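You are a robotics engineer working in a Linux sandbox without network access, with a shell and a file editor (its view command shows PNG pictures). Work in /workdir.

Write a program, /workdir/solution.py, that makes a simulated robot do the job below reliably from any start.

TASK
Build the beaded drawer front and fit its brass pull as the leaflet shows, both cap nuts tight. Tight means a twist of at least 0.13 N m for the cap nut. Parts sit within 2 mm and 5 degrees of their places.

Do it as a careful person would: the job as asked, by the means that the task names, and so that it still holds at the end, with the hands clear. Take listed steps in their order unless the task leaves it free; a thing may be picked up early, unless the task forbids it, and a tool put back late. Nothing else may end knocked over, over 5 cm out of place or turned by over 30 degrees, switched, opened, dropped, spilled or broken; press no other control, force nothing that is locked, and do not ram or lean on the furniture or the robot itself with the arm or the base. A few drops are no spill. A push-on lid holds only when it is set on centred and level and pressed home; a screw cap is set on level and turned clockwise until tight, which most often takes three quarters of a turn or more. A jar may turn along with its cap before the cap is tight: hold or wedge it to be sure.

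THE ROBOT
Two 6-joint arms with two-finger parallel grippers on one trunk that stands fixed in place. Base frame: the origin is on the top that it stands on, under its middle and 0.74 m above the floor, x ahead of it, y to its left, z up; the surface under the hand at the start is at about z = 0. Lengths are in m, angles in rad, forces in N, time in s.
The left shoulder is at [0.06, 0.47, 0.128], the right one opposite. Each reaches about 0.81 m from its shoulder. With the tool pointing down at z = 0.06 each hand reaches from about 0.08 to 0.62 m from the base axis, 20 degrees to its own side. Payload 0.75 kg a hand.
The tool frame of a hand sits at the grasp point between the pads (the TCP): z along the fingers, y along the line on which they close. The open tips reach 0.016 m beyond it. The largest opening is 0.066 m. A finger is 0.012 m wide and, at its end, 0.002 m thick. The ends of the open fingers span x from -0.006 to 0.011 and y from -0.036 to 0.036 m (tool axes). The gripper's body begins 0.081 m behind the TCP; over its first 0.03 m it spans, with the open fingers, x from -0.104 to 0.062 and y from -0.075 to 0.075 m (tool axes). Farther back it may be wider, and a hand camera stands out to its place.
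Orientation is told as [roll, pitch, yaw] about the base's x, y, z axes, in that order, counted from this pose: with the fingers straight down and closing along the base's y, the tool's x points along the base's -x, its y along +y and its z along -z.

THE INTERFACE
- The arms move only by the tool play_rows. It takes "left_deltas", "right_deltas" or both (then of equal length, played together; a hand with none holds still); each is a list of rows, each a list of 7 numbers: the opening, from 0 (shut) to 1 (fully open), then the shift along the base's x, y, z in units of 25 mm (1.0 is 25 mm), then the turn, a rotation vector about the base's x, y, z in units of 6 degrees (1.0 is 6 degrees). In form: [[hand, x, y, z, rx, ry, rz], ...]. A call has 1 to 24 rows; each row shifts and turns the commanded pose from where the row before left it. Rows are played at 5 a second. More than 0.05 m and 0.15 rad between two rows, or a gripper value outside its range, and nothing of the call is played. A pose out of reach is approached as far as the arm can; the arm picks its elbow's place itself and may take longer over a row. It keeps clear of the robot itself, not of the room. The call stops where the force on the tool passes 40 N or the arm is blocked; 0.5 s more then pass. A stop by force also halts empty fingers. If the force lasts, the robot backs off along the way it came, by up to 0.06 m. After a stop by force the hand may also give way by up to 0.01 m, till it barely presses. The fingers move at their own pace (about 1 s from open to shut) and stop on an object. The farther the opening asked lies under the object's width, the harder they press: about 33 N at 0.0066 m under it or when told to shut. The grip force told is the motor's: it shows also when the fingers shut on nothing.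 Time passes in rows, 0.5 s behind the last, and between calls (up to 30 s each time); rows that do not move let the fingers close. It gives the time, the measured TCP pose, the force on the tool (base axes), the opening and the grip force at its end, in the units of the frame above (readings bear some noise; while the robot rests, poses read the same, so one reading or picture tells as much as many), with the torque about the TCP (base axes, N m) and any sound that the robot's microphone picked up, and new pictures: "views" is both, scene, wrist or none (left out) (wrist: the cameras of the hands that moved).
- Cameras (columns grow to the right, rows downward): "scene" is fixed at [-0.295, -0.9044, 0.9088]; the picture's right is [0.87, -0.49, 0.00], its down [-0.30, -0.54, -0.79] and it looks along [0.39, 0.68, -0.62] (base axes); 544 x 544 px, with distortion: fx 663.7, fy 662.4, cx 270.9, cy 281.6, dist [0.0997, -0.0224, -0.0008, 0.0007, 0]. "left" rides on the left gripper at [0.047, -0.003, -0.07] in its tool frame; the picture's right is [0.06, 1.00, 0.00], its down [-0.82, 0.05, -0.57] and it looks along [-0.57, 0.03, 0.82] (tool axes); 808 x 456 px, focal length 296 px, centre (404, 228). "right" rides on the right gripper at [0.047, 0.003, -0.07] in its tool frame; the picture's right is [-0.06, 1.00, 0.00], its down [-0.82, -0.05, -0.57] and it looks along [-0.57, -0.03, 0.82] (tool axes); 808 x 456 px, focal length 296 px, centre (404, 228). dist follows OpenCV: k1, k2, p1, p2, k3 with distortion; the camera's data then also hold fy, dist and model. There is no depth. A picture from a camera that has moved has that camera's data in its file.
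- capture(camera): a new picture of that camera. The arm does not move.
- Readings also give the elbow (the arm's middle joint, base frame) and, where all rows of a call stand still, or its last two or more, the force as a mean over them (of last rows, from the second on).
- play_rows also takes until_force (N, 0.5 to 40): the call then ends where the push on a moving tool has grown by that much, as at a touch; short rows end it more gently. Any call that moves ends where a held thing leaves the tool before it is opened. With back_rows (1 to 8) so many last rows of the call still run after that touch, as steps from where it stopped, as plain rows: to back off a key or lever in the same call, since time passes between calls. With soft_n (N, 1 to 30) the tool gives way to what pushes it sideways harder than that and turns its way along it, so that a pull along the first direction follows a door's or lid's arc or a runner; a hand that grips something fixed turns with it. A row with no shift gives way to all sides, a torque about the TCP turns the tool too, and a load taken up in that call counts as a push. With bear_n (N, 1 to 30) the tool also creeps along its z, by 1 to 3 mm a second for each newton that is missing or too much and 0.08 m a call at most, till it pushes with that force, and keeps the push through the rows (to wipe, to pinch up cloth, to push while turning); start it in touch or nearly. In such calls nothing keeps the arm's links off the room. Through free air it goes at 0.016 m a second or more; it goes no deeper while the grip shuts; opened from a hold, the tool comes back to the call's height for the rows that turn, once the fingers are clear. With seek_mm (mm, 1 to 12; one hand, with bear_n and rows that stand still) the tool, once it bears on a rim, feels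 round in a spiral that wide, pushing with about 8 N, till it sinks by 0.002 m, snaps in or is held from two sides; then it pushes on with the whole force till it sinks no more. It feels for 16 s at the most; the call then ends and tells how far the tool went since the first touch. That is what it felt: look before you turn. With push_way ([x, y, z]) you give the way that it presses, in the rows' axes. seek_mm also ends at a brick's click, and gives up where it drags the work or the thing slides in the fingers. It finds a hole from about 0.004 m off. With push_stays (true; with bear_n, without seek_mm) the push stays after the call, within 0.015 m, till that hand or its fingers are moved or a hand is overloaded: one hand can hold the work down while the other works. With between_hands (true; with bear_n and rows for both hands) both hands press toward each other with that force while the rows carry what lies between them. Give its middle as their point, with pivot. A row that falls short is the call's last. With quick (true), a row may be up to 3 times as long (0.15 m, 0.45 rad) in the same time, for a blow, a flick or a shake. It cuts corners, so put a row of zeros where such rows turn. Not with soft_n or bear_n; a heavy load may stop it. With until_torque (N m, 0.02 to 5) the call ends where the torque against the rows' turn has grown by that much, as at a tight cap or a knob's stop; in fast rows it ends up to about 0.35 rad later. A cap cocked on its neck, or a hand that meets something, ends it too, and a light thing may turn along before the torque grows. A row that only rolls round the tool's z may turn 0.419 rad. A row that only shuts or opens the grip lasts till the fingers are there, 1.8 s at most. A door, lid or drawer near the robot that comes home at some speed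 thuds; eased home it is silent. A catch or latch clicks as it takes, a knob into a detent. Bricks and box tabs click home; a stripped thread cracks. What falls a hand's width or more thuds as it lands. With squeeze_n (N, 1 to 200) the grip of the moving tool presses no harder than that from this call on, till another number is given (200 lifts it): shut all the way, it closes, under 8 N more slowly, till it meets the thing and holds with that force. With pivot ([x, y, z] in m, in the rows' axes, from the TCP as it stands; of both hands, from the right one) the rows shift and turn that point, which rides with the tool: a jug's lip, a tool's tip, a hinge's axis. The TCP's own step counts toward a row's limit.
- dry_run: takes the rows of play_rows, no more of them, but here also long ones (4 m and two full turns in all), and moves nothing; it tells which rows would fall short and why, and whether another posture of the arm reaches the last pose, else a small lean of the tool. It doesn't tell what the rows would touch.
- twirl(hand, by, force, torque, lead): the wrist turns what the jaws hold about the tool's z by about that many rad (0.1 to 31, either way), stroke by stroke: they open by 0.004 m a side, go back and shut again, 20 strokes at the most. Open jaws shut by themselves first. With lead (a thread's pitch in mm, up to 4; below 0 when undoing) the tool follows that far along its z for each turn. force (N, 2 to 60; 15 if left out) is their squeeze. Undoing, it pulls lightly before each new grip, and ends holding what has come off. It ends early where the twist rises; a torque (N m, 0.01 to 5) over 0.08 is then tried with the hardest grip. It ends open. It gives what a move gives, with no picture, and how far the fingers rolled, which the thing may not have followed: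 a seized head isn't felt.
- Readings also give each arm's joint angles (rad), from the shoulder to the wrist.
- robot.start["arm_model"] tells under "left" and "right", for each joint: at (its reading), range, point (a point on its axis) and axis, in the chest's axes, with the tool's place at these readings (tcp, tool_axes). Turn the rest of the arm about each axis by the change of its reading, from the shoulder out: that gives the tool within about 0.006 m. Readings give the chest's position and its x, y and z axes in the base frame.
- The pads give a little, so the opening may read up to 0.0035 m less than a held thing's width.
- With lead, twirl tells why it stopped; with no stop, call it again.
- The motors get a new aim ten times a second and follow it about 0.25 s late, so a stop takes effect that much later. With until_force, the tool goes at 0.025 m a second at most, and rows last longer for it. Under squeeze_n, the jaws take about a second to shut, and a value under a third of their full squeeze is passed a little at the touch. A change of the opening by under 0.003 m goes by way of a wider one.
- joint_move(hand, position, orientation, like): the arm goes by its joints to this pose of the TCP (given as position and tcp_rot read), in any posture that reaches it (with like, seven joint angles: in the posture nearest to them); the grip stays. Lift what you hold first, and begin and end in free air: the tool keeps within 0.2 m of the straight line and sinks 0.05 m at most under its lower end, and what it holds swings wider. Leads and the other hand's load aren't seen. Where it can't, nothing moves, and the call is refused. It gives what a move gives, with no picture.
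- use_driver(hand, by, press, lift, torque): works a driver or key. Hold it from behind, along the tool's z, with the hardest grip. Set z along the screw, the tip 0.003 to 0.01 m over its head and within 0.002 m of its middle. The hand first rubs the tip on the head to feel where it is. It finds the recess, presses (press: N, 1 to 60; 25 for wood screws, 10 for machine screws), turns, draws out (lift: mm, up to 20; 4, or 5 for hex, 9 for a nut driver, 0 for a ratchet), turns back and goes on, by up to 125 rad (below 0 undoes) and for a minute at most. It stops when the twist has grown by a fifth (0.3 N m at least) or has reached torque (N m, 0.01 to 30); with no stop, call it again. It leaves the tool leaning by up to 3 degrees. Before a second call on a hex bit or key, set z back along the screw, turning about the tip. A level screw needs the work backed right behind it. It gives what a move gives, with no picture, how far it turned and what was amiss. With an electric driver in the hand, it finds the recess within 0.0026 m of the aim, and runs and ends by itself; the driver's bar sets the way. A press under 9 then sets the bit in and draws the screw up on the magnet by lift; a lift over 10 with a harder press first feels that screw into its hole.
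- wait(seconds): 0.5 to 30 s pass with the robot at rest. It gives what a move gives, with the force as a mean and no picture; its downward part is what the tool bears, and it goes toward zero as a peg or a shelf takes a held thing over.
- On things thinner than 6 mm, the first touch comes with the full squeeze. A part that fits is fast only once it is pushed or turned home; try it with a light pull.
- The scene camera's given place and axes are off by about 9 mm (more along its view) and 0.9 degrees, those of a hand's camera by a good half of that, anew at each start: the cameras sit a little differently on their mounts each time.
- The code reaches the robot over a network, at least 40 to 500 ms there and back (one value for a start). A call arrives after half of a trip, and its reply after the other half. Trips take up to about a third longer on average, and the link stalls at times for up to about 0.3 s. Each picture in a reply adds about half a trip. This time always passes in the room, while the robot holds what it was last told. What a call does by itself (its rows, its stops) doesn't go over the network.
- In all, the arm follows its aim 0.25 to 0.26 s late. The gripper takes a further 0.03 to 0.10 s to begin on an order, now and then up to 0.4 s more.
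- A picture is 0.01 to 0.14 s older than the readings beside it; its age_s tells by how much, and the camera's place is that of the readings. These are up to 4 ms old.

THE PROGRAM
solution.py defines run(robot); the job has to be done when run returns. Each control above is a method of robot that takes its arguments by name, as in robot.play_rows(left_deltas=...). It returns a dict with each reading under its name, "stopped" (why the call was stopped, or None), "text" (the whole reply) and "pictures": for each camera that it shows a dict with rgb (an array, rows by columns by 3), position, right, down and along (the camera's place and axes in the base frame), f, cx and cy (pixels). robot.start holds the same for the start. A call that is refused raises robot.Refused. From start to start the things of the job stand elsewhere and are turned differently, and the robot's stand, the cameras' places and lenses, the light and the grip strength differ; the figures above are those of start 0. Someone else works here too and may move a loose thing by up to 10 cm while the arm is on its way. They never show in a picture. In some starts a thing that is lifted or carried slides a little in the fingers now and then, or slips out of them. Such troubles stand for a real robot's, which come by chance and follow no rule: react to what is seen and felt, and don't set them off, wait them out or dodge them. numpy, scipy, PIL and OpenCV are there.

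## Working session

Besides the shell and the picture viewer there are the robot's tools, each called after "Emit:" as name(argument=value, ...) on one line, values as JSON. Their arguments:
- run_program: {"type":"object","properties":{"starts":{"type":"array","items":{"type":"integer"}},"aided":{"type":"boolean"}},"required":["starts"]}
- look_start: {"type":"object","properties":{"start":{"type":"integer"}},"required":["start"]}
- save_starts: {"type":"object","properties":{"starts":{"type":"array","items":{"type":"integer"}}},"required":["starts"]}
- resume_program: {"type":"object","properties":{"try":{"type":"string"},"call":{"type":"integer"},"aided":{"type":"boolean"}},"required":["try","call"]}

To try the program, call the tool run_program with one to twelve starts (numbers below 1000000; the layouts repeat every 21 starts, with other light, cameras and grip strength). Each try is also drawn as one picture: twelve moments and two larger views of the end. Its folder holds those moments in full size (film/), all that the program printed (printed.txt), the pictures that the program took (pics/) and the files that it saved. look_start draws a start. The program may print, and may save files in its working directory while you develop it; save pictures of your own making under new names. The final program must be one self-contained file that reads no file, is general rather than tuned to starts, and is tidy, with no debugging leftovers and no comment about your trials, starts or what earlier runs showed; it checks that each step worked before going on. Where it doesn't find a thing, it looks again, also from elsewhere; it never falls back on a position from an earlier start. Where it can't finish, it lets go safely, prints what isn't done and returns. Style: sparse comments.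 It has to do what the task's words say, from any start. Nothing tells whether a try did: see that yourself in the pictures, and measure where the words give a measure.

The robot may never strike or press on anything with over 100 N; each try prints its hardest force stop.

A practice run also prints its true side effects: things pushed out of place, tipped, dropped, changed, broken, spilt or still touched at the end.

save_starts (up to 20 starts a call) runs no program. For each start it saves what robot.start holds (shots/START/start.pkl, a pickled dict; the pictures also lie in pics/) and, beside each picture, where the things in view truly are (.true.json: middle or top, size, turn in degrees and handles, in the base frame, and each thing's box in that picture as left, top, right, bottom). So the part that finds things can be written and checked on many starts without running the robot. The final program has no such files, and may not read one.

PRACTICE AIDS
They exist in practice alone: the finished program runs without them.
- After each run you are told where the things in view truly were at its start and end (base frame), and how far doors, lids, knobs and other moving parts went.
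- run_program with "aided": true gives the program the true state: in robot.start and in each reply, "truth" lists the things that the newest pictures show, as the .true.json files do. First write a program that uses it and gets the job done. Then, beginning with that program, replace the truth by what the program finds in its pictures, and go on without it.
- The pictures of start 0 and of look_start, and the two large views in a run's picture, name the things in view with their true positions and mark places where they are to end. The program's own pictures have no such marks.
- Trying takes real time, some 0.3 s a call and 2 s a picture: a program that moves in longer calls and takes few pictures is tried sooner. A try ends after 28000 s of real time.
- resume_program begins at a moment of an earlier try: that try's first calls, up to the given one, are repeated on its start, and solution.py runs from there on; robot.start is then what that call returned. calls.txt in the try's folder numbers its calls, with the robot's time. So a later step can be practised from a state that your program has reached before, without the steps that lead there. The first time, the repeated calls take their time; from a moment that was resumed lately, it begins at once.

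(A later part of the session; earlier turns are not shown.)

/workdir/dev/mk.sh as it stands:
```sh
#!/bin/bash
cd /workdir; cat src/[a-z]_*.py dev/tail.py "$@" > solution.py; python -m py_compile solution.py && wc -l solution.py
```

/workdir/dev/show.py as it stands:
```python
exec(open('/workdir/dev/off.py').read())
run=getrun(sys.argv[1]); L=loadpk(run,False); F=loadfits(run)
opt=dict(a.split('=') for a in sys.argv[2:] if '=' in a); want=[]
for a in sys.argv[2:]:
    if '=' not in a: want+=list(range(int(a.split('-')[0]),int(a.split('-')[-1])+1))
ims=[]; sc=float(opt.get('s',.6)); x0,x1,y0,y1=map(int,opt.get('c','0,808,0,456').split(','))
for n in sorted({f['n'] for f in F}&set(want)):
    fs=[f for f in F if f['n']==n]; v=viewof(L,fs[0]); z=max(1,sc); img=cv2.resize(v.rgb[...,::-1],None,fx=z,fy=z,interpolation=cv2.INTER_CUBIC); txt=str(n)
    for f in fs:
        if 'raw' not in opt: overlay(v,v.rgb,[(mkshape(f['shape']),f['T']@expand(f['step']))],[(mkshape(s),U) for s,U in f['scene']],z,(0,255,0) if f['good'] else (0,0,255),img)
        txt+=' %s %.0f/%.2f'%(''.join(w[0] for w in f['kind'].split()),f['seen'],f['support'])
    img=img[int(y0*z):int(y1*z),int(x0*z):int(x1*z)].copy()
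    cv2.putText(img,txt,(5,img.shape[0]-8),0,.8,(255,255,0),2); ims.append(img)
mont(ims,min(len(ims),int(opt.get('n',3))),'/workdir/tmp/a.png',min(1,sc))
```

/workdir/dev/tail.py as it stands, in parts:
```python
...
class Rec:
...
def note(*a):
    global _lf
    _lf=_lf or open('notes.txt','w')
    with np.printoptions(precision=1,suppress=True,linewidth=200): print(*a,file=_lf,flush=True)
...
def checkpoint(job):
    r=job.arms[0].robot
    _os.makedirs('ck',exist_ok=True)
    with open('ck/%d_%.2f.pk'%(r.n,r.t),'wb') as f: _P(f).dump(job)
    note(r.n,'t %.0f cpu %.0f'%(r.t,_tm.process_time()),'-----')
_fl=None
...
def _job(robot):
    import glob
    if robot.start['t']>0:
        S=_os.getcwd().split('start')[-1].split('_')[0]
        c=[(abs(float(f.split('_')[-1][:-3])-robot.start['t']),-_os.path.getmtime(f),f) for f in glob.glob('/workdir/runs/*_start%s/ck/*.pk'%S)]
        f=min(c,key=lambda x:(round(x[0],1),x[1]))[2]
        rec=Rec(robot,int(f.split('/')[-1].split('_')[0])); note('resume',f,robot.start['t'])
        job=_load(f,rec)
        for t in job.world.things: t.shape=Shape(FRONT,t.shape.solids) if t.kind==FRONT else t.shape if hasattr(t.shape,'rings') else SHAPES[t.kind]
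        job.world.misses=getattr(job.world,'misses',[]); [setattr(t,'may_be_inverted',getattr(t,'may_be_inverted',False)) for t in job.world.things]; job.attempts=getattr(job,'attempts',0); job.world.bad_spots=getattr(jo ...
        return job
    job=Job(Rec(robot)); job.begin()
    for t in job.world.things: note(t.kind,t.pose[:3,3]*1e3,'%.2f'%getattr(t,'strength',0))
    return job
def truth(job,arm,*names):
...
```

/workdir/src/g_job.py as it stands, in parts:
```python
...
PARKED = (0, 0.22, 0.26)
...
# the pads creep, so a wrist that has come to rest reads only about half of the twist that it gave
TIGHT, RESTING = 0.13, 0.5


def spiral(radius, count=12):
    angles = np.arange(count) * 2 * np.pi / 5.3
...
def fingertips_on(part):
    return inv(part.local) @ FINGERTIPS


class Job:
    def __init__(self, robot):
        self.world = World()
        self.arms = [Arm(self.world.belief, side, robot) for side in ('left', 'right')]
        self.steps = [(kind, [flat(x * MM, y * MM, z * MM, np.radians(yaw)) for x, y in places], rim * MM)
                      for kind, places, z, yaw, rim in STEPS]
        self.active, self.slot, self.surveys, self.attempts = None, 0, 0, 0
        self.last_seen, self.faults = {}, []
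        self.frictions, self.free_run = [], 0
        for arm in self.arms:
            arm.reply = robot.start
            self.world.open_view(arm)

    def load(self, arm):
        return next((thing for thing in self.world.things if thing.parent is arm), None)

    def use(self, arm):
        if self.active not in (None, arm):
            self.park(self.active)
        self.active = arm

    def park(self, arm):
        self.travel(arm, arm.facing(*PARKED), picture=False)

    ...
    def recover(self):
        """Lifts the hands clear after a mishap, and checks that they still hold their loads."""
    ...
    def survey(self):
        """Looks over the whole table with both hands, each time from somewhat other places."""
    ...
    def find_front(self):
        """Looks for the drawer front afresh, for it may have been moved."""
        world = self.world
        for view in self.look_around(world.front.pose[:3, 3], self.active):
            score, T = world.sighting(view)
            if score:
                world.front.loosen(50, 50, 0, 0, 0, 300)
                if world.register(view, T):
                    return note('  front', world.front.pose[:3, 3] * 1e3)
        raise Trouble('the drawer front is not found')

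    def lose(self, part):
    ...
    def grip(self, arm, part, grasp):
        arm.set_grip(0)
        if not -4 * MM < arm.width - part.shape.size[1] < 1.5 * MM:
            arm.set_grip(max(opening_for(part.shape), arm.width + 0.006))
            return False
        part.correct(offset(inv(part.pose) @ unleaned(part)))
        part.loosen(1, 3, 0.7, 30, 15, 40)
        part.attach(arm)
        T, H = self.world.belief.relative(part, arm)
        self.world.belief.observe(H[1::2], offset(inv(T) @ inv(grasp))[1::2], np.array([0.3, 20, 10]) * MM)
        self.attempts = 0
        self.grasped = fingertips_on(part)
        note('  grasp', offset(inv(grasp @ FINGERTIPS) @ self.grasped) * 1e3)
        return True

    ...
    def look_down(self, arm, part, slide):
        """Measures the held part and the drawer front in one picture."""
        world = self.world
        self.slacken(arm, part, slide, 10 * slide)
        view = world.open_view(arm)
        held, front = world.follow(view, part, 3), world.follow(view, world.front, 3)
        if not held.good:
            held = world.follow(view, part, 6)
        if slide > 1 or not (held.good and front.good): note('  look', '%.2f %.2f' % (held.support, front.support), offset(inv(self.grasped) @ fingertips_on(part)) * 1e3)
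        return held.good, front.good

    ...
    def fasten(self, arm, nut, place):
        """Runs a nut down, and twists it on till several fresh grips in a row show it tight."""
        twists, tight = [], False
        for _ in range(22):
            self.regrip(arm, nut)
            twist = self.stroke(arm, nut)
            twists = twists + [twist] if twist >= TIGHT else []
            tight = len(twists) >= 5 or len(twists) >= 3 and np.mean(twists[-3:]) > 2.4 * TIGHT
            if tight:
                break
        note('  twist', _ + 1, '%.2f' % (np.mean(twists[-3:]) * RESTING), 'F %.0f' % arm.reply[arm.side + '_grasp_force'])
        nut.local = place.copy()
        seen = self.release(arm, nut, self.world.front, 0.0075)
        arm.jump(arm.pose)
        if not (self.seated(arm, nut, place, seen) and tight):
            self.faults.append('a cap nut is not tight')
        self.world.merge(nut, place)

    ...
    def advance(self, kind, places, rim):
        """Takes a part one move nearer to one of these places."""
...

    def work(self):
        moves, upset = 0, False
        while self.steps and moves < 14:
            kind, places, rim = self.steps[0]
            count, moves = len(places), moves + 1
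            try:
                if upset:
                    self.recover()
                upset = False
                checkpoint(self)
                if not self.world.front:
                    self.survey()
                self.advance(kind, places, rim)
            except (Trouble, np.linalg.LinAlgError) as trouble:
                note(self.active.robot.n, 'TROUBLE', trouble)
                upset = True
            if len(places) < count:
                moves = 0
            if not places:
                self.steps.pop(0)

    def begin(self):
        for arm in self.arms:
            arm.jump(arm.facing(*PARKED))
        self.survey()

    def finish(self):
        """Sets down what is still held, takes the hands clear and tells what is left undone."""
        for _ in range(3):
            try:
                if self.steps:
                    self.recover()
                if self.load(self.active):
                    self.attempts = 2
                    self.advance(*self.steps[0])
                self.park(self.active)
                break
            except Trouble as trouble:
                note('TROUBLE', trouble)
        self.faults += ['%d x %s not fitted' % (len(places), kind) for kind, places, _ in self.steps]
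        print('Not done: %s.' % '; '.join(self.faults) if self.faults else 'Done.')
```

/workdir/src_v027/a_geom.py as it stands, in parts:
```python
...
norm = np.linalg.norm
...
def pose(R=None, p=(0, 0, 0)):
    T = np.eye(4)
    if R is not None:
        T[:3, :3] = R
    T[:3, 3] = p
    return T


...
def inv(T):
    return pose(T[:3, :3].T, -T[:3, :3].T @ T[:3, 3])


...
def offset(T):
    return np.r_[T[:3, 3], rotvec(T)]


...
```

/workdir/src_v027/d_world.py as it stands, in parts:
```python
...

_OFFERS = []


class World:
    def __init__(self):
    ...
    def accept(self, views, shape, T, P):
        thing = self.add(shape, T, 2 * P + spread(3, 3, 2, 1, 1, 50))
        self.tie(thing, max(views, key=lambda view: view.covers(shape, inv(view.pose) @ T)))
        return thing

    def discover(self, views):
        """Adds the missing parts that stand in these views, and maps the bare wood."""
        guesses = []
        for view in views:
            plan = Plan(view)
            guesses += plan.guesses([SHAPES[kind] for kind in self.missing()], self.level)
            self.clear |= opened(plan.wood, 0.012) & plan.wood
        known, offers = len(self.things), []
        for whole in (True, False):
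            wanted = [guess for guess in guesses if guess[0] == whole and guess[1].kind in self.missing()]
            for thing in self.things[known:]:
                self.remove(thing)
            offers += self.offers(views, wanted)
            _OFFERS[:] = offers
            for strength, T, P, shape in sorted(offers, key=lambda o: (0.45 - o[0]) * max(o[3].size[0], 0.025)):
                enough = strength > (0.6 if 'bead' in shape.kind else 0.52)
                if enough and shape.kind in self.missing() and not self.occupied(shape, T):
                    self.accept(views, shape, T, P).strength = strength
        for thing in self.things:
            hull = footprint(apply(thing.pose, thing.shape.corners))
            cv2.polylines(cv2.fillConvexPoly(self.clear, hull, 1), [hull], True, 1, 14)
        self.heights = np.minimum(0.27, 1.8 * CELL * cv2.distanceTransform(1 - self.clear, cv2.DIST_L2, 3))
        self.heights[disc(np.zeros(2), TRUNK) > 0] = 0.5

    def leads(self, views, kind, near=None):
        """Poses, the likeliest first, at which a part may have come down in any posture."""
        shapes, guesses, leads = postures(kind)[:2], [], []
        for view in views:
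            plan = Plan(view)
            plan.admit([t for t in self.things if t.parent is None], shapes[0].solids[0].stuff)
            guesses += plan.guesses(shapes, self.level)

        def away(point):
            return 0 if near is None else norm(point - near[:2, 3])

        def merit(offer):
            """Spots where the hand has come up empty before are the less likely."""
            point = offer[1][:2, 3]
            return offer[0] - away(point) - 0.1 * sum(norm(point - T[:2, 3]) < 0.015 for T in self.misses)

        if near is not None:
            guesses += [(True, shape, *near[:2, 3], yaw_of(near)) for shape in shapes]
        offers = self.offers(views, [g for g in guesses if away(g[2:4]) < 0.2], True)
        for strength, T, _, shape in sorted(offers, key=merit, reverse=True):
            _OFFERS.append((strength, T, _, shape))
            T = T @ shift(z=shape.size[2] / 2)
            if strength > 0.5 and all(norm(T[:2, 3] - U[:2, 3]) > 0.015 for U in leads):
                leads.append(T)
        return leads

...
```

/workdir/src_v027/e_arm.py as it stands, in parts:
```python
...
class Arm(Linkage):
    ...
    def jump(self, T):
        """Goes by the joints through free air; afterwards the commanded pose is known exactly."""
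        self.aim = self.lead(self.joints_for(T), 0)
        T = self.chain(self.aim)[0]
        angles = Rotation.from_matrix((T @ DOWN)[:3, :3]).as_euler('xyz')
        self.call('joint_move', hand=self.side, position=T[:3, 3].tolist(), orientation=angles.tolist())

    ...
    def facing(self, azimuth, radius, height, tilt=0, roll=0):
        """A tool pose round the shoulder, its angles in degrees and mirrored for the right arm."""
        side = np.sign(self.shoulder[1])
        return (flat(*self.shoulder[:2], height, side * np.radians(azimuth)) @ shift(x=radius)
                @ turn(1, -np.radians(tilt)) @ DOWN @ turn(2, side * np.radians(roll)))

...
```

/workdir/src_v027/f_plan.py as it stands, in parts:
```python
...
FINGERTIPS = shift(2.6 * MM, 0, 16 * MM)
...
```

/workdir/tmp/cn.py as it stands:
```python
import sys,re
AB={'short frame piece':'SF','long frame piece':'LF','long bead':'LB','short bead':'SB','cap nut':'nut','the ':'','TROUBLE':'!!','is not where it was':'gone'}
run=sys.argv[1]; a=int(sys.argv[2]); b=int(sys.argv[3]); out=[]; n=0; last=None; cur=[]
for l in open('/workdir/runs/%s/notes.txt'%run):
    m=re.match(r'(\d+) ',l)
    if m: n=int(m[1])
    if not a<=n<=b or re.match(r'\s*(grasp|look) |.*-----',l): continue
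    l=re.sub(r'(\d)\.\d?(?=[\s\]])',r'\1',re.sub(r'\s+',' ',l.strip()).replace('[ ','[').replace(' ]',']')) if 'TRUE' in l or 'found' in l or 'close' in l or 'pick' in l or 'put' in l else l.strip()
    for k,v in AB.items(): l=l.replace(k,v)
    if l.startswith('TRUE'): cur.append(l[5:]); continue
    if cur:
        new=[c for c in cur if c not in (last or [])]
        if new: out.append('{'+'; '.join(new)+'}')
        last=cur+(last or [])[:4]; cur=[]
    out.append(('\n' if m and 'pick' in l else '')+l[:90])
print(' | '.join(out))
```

Emit:
resume_program(try="023_start121", call=118, aided=true)

```text
start 121: the program ran to its end; ended at 1039 s after 261 calls; force stops 0; side effects: none; picture: runs/028_start121/film.png
truly, at the start (base frame, m): drawer front middle [0.334, 0.04, 0.031], turned -91.0 degrees; short frame piece middle [0.255, 0.345, 0.013], turned -90.0 degrees; long frame piece middle [0.395, 0.345, 0.013], turned -90.0 degrees; long bead middle [0.455, -0.261, 0.017], turned -92.0 degrees; short bead middle [0.377, -0.199, 0.017], turned -92.0 degrees; pull foot middle [0.184, 0.027, 0.01], turned 121.0 degrees; short frame piece middle [0.144, 0.235, 0.007], turned 64.0 degrees; long frame piece middle [0.465, 0.345, 0.013], turned -90.0 degrees; long bead middle [0.415, -0.26, 0.017], turned -92.0 degrees; short bead middle [0.373, -0.319, 0.017], turned -92.0 degrees; pull foot middle [0.207, -0.032, 0.01], turned -157.0 degrees; pull bar middle [0.317, -0.257, 0.017], turned -92.0 degrees; cap nut middle [0.242, -0.296, 0.013], turned 94.0 degrees; cap nut middle [0.247, -0.343, 0.013], turned -92.0 degrees; bead board middle [0.347, -0.258, 0.007], turned -92.0 degrees; blue pyjama top middle [0.324, -0.5, 0.029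]
truly, at the end (base frame, m): drawer front middle [0.332, 0.034, 0.031], turned -91.0 degrees; short frame piece middle [0.331, -0.096, 0.019], turned 179.0 degrees; long frame piece middle [0.402, 0.034, 0.019], turned 89.0 degrees; long bead middle [0.378, 0.034, 0.023], turned 89.0 degrees; short bead middle [0.367, -0.198, 0.017], turned -91.0 degrees; pull foot middle [0.184, 0.027, 0.01], turned 121.0 degrees; short frame piece middle [0.335, 0.165, 0.019], turned 179.0 degrees; long frame piece middle [0.262, 0.036, 0.019], turned -91.0 degrees; long bead middle [0.287, 0.034, 0.023], turned 89.0 degrees; short bead middle [0.365, -0.318, 0.017], turned -91.0 degrees; pull foot middle [0.207, -0.032, 0.01], turned -157.0 degrees; pull bar middle [0.311, -0.257, 0.017], turned -93.0 degrees; cap nut middle [0.236, -0.296, 0.013], turned 95.0 degrees; cap nut middle [0.24, -0.343, 0.013], turned -91.0 degrees; blue pyjama top middle [0.324, -0.5, 0.029]; fingertip towel middle [0.28, 0.61, 0.023]
Done.
```

```bash
cd /workdir; python dev/sm.py 028; cat runs/028*/printed.txt
```

```text
S121  118:LBR{DROP}[132 dropped]{e0 0.86} 153:LBRaaa 183:LBR{DROP}[196 dropped]{e1 0.93} 218:LBR[226 grip missed LB]{e1 0.85} 247:LBR[256 grip missed LB]{e1 0.85} 277:LBR[286 grip missed LB]{e1 0.81} 309:LBR{round True -6.1}{round False -12.2} | 365 t 1008 cpu 46
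Done.
```

```bash
cd /workdir && cat runs/028_start121/notes.txt | grep -v -- '-----\|push\|hover\|first' | sed 's/  */ /g; s/\[ /[/g; s/ sd .*//' | cut -c1-140; python tmp/cn.py runs/028_start121 218 227 2>&1 | cut -c1-170 | head -14
```

```text
resume /workdir/runs/027_start121/ck/118_326.70.pk 326.7
118 pick long bead right cost 0.3 [452.8 -260.6 5.1] tilt 10 x 0 
 grasp [-0.4 -0. 0.3 -0.7 -0.9 0.2]
DROP long bead 0 -32
132 TROUBLE dropped
 examine long bead 0 0.86 [498.8 -262.5 2.2] lean 45
 TRUE [494.0, -262.0, 9.0] yaw -92 tilt 135; [415.0, -260.0, 17.0] yaw -92 tilt 0;
153 pick long bead right cost 0.3 [412.5 -259.5 5.8] tilt 10 x 0 
 grasp [0.8 -0. 0.4 -0.9 3.8 0.3]
161 put True [285. 39.8 12. ] w 7.8
 look 0.99 1.00 [1.1 -0. 4.9 0.3 1.1 -2.4]
 askew [4. 44.9 20.1] 67 top 27.4 [330. 39.]
 askew [-1.1 44.8 19.7] 70 top 27.3 [330. 38.8]
 askew [-5.1 45.3 19.6] 70 top 27.3 [329.7 38.7]
 placed True [-8.4 -0.4 7. -40.3 -88.7 6.7] 1.4 16.8
 placed True [-3.9 -0.6 0.9 -40.4 -14.2 10.7] 1.8 2.6
183 pick long bead right cost 4.8 [498.8 -262.5 2.1] tilt 0 x 33 
 grasp [-1.8 -0. -2.4 2.6 -8.8 -0.1]
DROP long bead 0 -32
196 TROUBLE dropped
 examine long bead 1 0.93 [468.7 -265.8 9.6] lean 29
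 TRUE [473.0, -267.0, 13.0] yaw -92 tilt 114; [287.0, 34.0, 23.0] yaw 89 tilt 0;
218 pick long bead right cost 2.3 [468.7 -265.8 9.6] tilt 0 x -25 TOPPLED
226 TROUBLE the grip missed the long bead
 examine long bead 1 0.85 [468.8 -256.6 9.4] lean 2
 TRUE [471.0, -267.0, 13.0] yaw -92 tilt 112; [287.0, 34.0, 23.0] yaw 89 tilt 0;
247 pick long bead right cost 2.0 [468.8 -256.6 9.4] tilt 0 x 25 TOPPLED
256 TROUBLE the grip missed the long bead
 examine long bead 1 0.85 [471.1 -251.5 0.4] lean 13
 TRUE [470.0, -266.0, 13.0] yaw -92 tilt 117; [287.0, 34.0, 23.0] yaw 89 tilt 0;
277 pick long bead right cost 6.5 [471.1 -251.5 0.4] tilt 0 x 25 TOPPLED
286 TROUBLE the grip missed the long bead
 examine long bead 1 0.81 [461.5 -251.1 7.8] lean 2
 TRUE [463.0, -264.0, 14.0] yaw -92 tilt 100; [287.0, 34.0, 23.0] yaw 89 tilt 0;
309 pick long bead right cost 2.0 [461.5 -251.1 7.8] tilt 0 x 25 TOPPLED
 grasp [1.3 0. -0.6 -0.4 3.4 -0.2]
 round True -6.1
 grasp [1.1 0. 0.6 0. 3.6 0.2]
 round False -12.2
 grasp [-0.1 -0. 0.2 -0.2 -2.6 -0.2]
 grasp [1.8 0. -0. -0.5 4.5 0.3]
365 put True [373.4 34.1 12.2] w 8.1
 look 0.98 0.83 [-0.1 -0.1 0.7 -6.8 0.3 0.4]
 level [-0.1 -45.5 14.6] 4 top 15.0 [328.3 34.5]
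 placed True [-0.2 1. 2.6 4.6 19.3 -1.3] 1.2 4.8
 placed True [1.1 1. -0.2 1.2 5.1 -1.1] 1.1 0.7
Traceback (most recent call last):
  File "/workdir/tmp/cn.py", line 4, in <module>
    for l in open('/workdir/runs/%s/notes.txt'%run):
             ~~~~^^^^^^^^^^^^^^^^^^^^^^^^^^^^^^^^^^
FileNotFoundError: [Errno 2] No such file or directory: '/workdir/runs/runs/028_start121/notes.txt'
```

View /workdir/runs/028_start121/film.png

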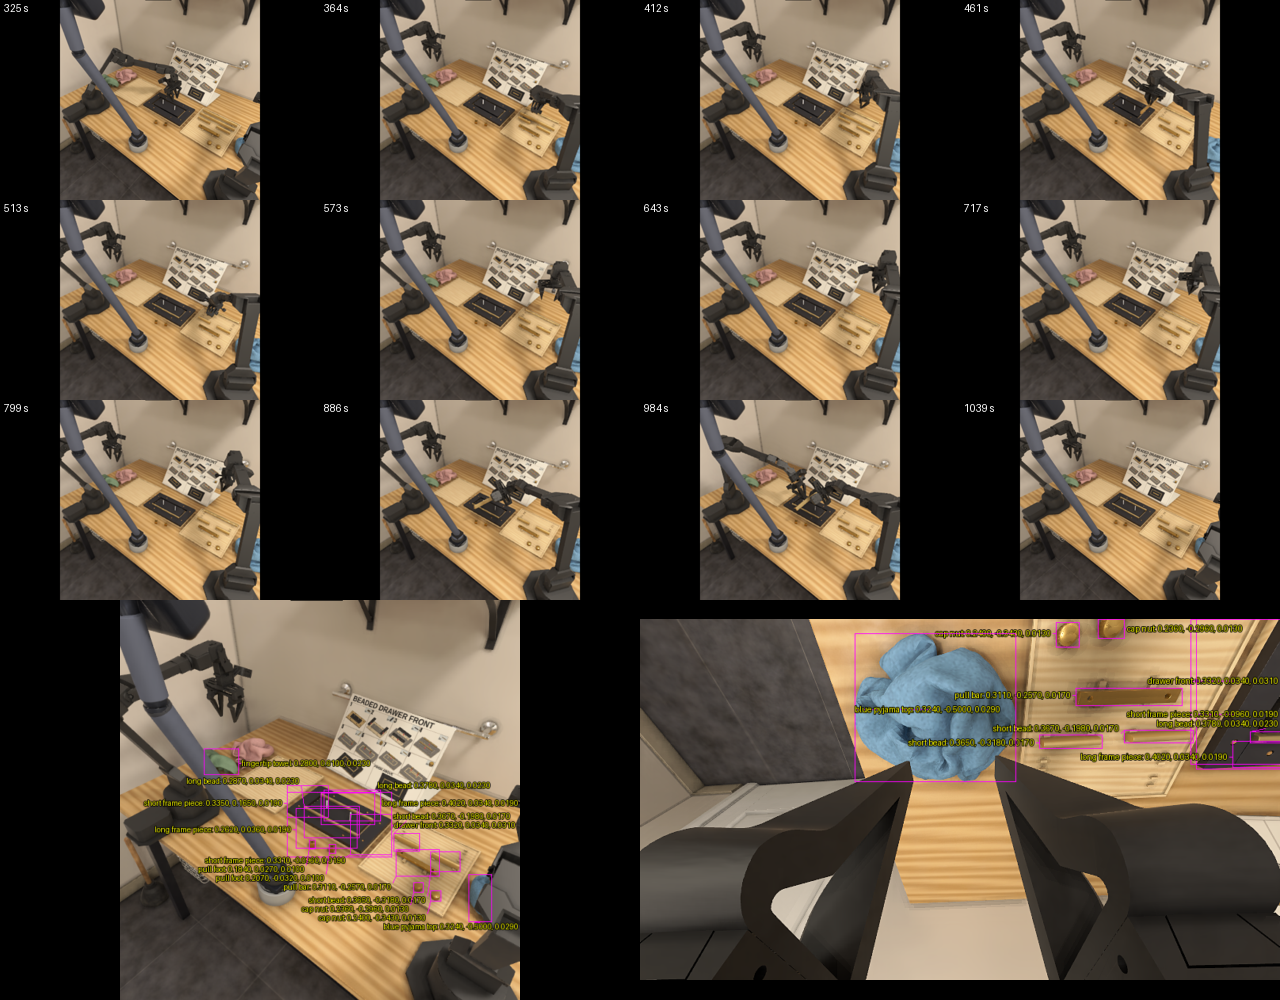

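```bash
cd /workdir && cat > tmp/w.py <<'EOF'
import pickle,sys,numpy as np
f=open('/workdir/runs/'+sys.argv[1]+'/log.pk','rb'); kind=sys.argv[2]; R=[tuple(map(int,a.split('-'))) for a in sys.argv[3:]]
while True:
    try: r=pickle.load(f)
    except EOFError: break
    if not any(a<=r['n']<=b for a,b in R): continue
    o=r['out']; kw=r['kw']; side='left' if 'left_deltas' in kw or kw.get('hand')=='left' else 'right'
    T=o.get('truth') or []; T=T['things'] if isinstance(T,dict) else T; tcp=np.array(o[side+'_position'])
    bs=[t for t in T if t['name']==kind] if o.get('pictures') else []
    t=min(bs,key=lambda t:np.linalg.norm(np.array(t['centre'])-tcp)) if bs else None
    print(r['n'],side[0],(tcp*1e3).round().astype(int),np.round(o[side+'_tcp_rot'],2),'w %.1f'%(o[side+'_grip_width']*1e3),'Fz %.0f'%o[side+'_ft_force'][2],t and ((np.array(t['centre'])*1e3).round().tolist(),t['tilt']) or '')
EOF
python tmp/w.py 028_start121 "long bead" 222-226 252-256 282-286 314-318 385-390; python dev/show.py 121 222 252 282 313 s=.55 n=2
```

```text
222 r [ 486 -295   44] [-0.44  0.05 -1.59] w 37.1 Fz 4 ([473.0, -267.0, 13.0], 114)
223 r [ 478 -294   25] [-0.43  0.04 -1.6 ] w 36.9 Fz -1 
224 r [ 478 -294   24] [-0.43  0.04 -1.59] w 36.9 Fz -1 
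225 r [ 479 -294   25] [-0.42  0.05 -1.59] w 27.3 Fz -0 
226 r [ 479 -294   25] [-0.42  0.05 -1.59] w 37.3 Fz 0 
252 r [ 471 -239   28] [ 0.    0.02 -1.59] w 36.8 Fz 4 
253 r [ 471 -240   28] [ 0.    0.02 -1.6 ] w 36.8 Fz -2 
254 r [ 470 -240   28] [-0.    0.02 -1.6 ] w 36.8 Fz -1 
255 r [ 472 -238   37] [ 0.01  0.02 -1.59] w 9.5 Fz 8 
256 r [ 472 -238   37] [ 0.01  0.02 -1.59] w 37.2 Fz -1 
282 r [ 472 -221   24] [-0.04 -0.04  1.54] w 37.0 Fz 19 
283 r [ 472 -221   24] [-0.04 -0.04  1.54] w 37.0 Fz 20 
284 r [ 472 -221   23] [-0.04 -0.05  1.54] w 36.9 Fz 24 
285 r [ 473 -221   23] [-0.04 -0.05  1.54] w 24.7 Fz 16 
286 r [ 478 -222   24] [-0.06 -0.05  1.54] w 36.2 Fz 10 
314 r [ 459 -229   26] [ 0.08  0.03 -1.59] w 37.0 Fz 4 
315 r [ 461 -228   29] [ 0.08  0.03 -1.59] w 37.0 Fz -1 
316 r [ 462 -228   29] [ 0.08  0.03 -1.58] w 20.9 Fz -0 
317 r [ 462 -228   48] [ 0.08  0.03 -1.58] w 20.9 Fz -5 
318 r [ 463 -226  108] [ 0.08  0.03 -1.57] w 20.9 Fz -5 
```

View /workdir/tmp/a.png

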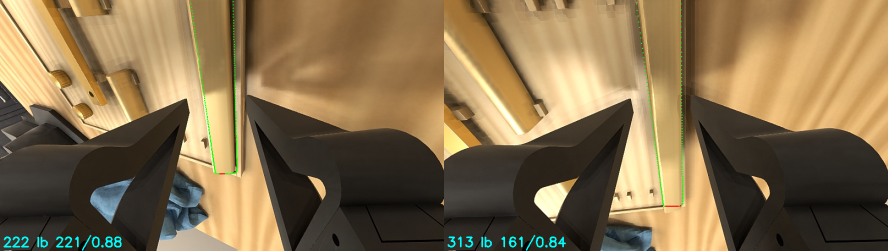

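```bash
cd /workdir && python tmp/w.py 028_start121 "long bead" 366-380 | grep '(\[' | tail -3; rm -rf runs/02[5-8]_start121/ck; dev/mk.sh dev/r9.py
```

```text
374 l [375  42  42] [ 0.06 -0.02 -1.61] w 7.8 Fz 5 ([377.0, 34.0, 25.0], 1)
377 l [378  40 108] [ 0.07 -0.02 -1.61] w 65.9 Fz -5 ([378.0, 34.0, 23.0], 0)
378 l [321  40 109] [ 0.07 -0.02 -1.62] w 65.9 Fz 0 ([287.0, 34.0, 23.0], 0)
2083 solution.py
```

Emit:
resume_program(try="023_start121", call=193, aided=true)

```text
start 121: the program ran to its end; ended at 1921 s after 627 calls; force stops 0; side effects: none; picture: runs/029_start121/film.png
truly, at the start (base frame, m): drawer front middle [0.334, 0.04, 0.031], turned -91.0 degrees; short frame piece middle [0.255, 0.345, 0.013], turned -90.0 degrees; long frame piece middle [0.395, 0.345, 0.013], turned -90.0 degrees; long bead middle [0.455, -0.261, 0.017], turned -92.0 degrees; short bead middle [0.377, -0.199, 0.017], turned -92.0 degrees; pull foot middle [0.184, 0.027, 0.01], turned 121.0 degrees; short frame piece middle [0.144, 0.235, 0.007], turned 64.0 degrees; long frame piece middle [0.465, 0.345, 0.013], turned -90.0 degrees; long bead middle [0.415, -0.26, 0.017], turned -92.0 degrees; short bead middle [0.373, -0.319, 0.017], turned -92.0 degrees; pull foot middle [0.207, -0.032, 0.01], turned -157.0 degrees; pull bar middle [0.317, -0.257, 0.017], turned -92.0 degrees; cap nut middle [0.242, -0.296, 0.013], turned 94.0 degrees; cap nut middle [0.247, -0.343, 0.013], turned -92.0 degrees; bead board middle [0.347, -0.258, 0.007], turned -92.0 degrees; blue pyjama top middle [0.324, -0.5, 0.029]
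truly, at the end (base frame, m): drawer front middle [0.327, 0.045, 0.031], turned -94.0 degrees; short frame piece middle [0.317, -0.085, 0.019], turned 176.0 degrees; long frame piece middle [0.397, 0.039, 0.019], turned 86.0 degrees; long bead middle [0.282, 0.048, 0.023], turned 86.0 degrees; short bead middle [0.334, 0.149, 0.023], turned 176.0 degrees; pull foot middle [0.331, 0.093, 0.036], turned 86.0 degrees; short frame piece middle [0.338, 0.174, 0.019], turned 176.0 degrees; long frame piece middle [0.257, 0.05, 0.019], turned -94.0 degrees; long bead middle [0.372, 0.041, 0.023], turned 86.0 degrees; short bead middle [0.32, -0.061, 0.023], turned -5.0 degrees; pull foot middle [0.323, -0.003, 0.036], turned -4.0 degrees; pull bar middle [0.328, 0.045, 0.05], turned 85.0 degrees; cap nut middle [0.323, -0.003, 0.061], turned 162.0 degrees; cap nut middle [0.331, 0.092, 0.061], turned 8.0 degrees; blue pyjama top middle [0.324, -0.5, 0.029]; fingertip towel middle [0.28, 0.61, 0.023]
Done.
```

```bash
cd /workdir; python dev/sm.py 029; cat runs/029*/printed.txt; grep -E "DROP|examine|TRUE|TROUBLE|round|twist [0-9]+ |put False|down" runs/029*/notes.txt | sed 's/  */ /g; s/\[ /[/g; s/\.0//g' | cut -c1-130
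```

```text
S121  193:SBR{DROP}[208 dropped]{e1 0.89} 230:SBR 251:SBR{DROP}[261 dropped]{e1 0.88} 283:SBR{round True 38.9}{round False 49.5} 324:ftL{DROP}[334 dropped]{e0 0.96} 354:ftL 376:ftR{DROP}[392 dropped]{e1 0.80} 413:ftR{e0 0.99} 444:ftL 466:barR{DROP}[478 dropped]{e0 0.82} 499:barR 520:nutR{DROP}[535 dropped]{e0 0.78} 557:nutR(11 0.15 F 34) 647:nutR{DROP}[661 dropped]{e0 0.78} 683:nutR> 704:nutL[784 nut has slipped from fingers](3 0.18 F 33) | 793 t 1876 cpu 54
Done.
DROP short bead 0 24
208 TROUBLE dropped
 examine short bead 1 0.89 [405.8 -199.8 7.9] lean 4
 TRUE [408, -199, 14] yaw -90 tilt 90; [374, -319, 17] yaw -92 tilt 0;
DROP short bead 0 -25
261 TROUBLE dropped
 examine short bead 1 0.88 [399.9 -197.2 6.5] lean 6
 TRUE [402, -197, 13] yaw -86 tilt 84; [333, -66, 23] yaw -1 tilt 0;
 round True 38.9
 round False 49.5
DROP foot 1 50
334 TROUBLE dropped
 examine foot 0 0.96 [196.3 37.7 -2.7] lean 1
 TRUE [201, 39, 10] yaw 121 tilt 180; [207, -32, 10] yaw -157 tilt 0;
DROP foot 1 -48
392 TROUBLE dropped
 examine foot 1 0.80 [202.5 -33.7 -2.1] lean 1
 TRUE [335, 88, 36] yaw 89 tilt 180; [206, -33, 8] yaw -158 tilt 90;
 down [-1. -0.4 -0.5]
 examine foot 0 0.99 [314.5 39. 23.6] lean 1
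 TRUE [335, 88, 36] yaw 89 tilt 180; [318, 39, 36] yaw -1 tilt 0;
DROP pull bar 0 -31
478 TROUBLE dropped
 examine pull bar 0 0.82 [306.7 -260.9 12.7] lean 1
 TRUE [309, -260, 17] yaw -106 tilt 0;
DROP cap nut 1 40
535 TROUBLE dropped
 examine cap nut 0 0.78 [238.3 -312.9 6.9] lean 1
 TRUE [240, -311, 13] yaw 97 tilt 0; [247, -343, 13] yaw -92 tilt 0;
 twist 11 0.15 F 34
DROP cap nut 1 -44
661 TROUBLE dropped
 examine cap nut 0 0.78 [268.7 -324. 8.2] lean 1
 TRUE [323, -17, 61] yaw 162 tilt 0; [271, -323, 13] yaw -93 tilt 0;
694 put False [260.9 155.5 26.3] w 19.6
 down [0.9 1. -0.5]
784 TROUBLE the cap nut has slipped from the fingers
 twist 3 0.18 F 33
```

```bash
cd /workdir && python - <<'EOF'
import re
p='src/d_world.py'; s=open(p).read()
s=s.replace("_OFFERS = []\n\n\n","").replace("            _OFFERS[:] = offers\n","").replace("            _OFFERS.append((strength, T, _, shape))\n","")
s=s.replace("self.accept(views, shape, T, P).strength = strength","self.accept(views, shape, T, P)")
open(p,'w').write(s)
p='src/g_job.py'; s=open(p).read()
s=s.replace("""                    return note('  front', world.front.pose[:3, 3] * 1e3)
""","""                    note('  front', world.front.pose[:3, 3] * 1e3)
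                    return
""")
s=s.replace("        self.grasped = fingertips_on(part)\n        note('  grasp', offset(inv(grasp @ FINGERTIPS) @ self.grasped) * 1e3)\n","        note('  grasp', offset(inv(grasp @ FINGERTIPS) @ fingertips_on(part)) * 1e3)\n")
s=s.replace("""        if slide > 1 or not (held.good and front.good): note('  look', '%.2f %.2f' % (held.support, front.support), offset(inv(self.grasped) @ fingertips_on(part)) * 1e3)
""","""        note('  look', '%.2f %.2f' % (held.support, front.support), fingertips_on(part)[:3, 3] * 1e3)
""")
s=s.replace("self.active, self.slot, self.surveys, self.attempts = None, 0, 0, 0","self.active, self.slot, self.surveys, self.attempts = self.arms[0], 0, 0, 0")
s=s.replace("        if self.active not in (None, arm):","        if self.active is not arm:")
a=s.index("    def work(self):")
s=s[:a]+'''    def begin(self):
        for arm in self.arms:
            arm.jump(arm.facing(*PARKED))
        self.survey()

    def work(self):
        moves, upset = 0, False
        while self.steps and moves < 14:
            kind, places, rim = self.steps[0]
            count, moves = len(places), moves + 1
            try:
                if upset:
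                    self.recover()
                upset = False
                if not self.world.front:
                    self.begin()
                checkpoint(self)
                self.advance(kind, places, rim)
            except MISHAPS as mishap:
                note(self.active.robot.n, 'TROUBLE', mishap, '' if isinstance(mishap, Trouble) else _tb.format_exc())
                print('Trying again: %s.' % mishap)
                upset = True
            if len(places) < count:
                moves = 0
            if not places:
                self.steps.pop(0)

    def finish(self):
        """Sets down what is still held, takes the hands clear and tells what is left undone."""
        for _ in range(3):
            try:
                if self.steps:
                    self.recover()
                if self.load(self.active):
                    self.attempts = 2
                    self.advance(*self.steps[0])
                self.park(self.active)
                break
            except MISHAPS as mishap:
                note(self.active.robot.n, 'TROUBLE', mishap, '' if isinstance(mishap, Trouble) else _tb.format_exc())
                print('Trying again: %s.' % mishap)
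        self.faults += ['%d x %s not fitted' % (len(places), kind) for kind, places, _ in self.steps]
        print('Not done: %s.' % '; '.join(self.faults) if self.faults else 'Done.')


def run(robot):
    job = Job(robot)
    job.work()
    job.finish()
'''
s=s.replace("""TIGHT, RESTING = 0.13, 0.5
""","""TIGHT, RESTING = 0.13, 0.5
# a picture that makes no sense shows as an error in the sums
MISHAPS = Trouble, ValueError, IndexError, cv2.error
""")
s=s.replace("""        note('  twist', _ + 1,""","""        print('Cap nut: the wrist holds %.2f N m at rest.' % (RESTING * max(twists, default=0)))
        note('  twist', _ + 1,""")
s=s.replace("'%.2f' % (np.mean(twists[-3:]) * RESTING)","np.array(twists) * RESTING * 100")
open(p,'w').write(s)
p='dev/tail.py'; s=open(p).read()
s=s.replace("""    job=Job(Rec(robot)); job.begin()
    for t in job.world.things: note(t.kind,t.pose[:3,3]*1e3,'%.2f'%getattr(t,'strength',0))
    return job""","""    return Job(Rec(robot))""")
s=s.replace("    note(r.n,'t %.0f cpu","    if r.n<40: note(*['%s %s;'%(t.kind,(t.pose[:2,3]*1e3).round().astype(int)) for t in job.world.things])\n    note(r.n,'t %.0f cpu")
open(p,'w').write(s)
EOF
cat > dev/final.sh <<'EOF'
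#!/bin/bash
cd /workdir; cat src/[a-z]_*.py | grep -vE '^ *(note|checkpoint)\(' > ${1:-solution.py}; python -m py_compile ${1:-solution.py} && wc -l ${1:-solution.py}
EOF
chmod +x dev/final.sh; dev/final.sh tmp/final.py; grep -nE "note\(|_tb|checkpoint|robot\.n\b" tmp/final.py; python -m pyflakes tmp/final.py 2>&1 | head; cat dev/r1.py; dev/mk.sh dev/r1.py
```

```text
1972 tmp/final.py
python3.13: No module named pyflakes
def run(robot):
    try:
        job=_job(robot); job.work(); job.finish()
    except Exception as e:
        note(_tb.format_exc()); print('FAIL',repr(e)[:100])
2067 solution.py
```

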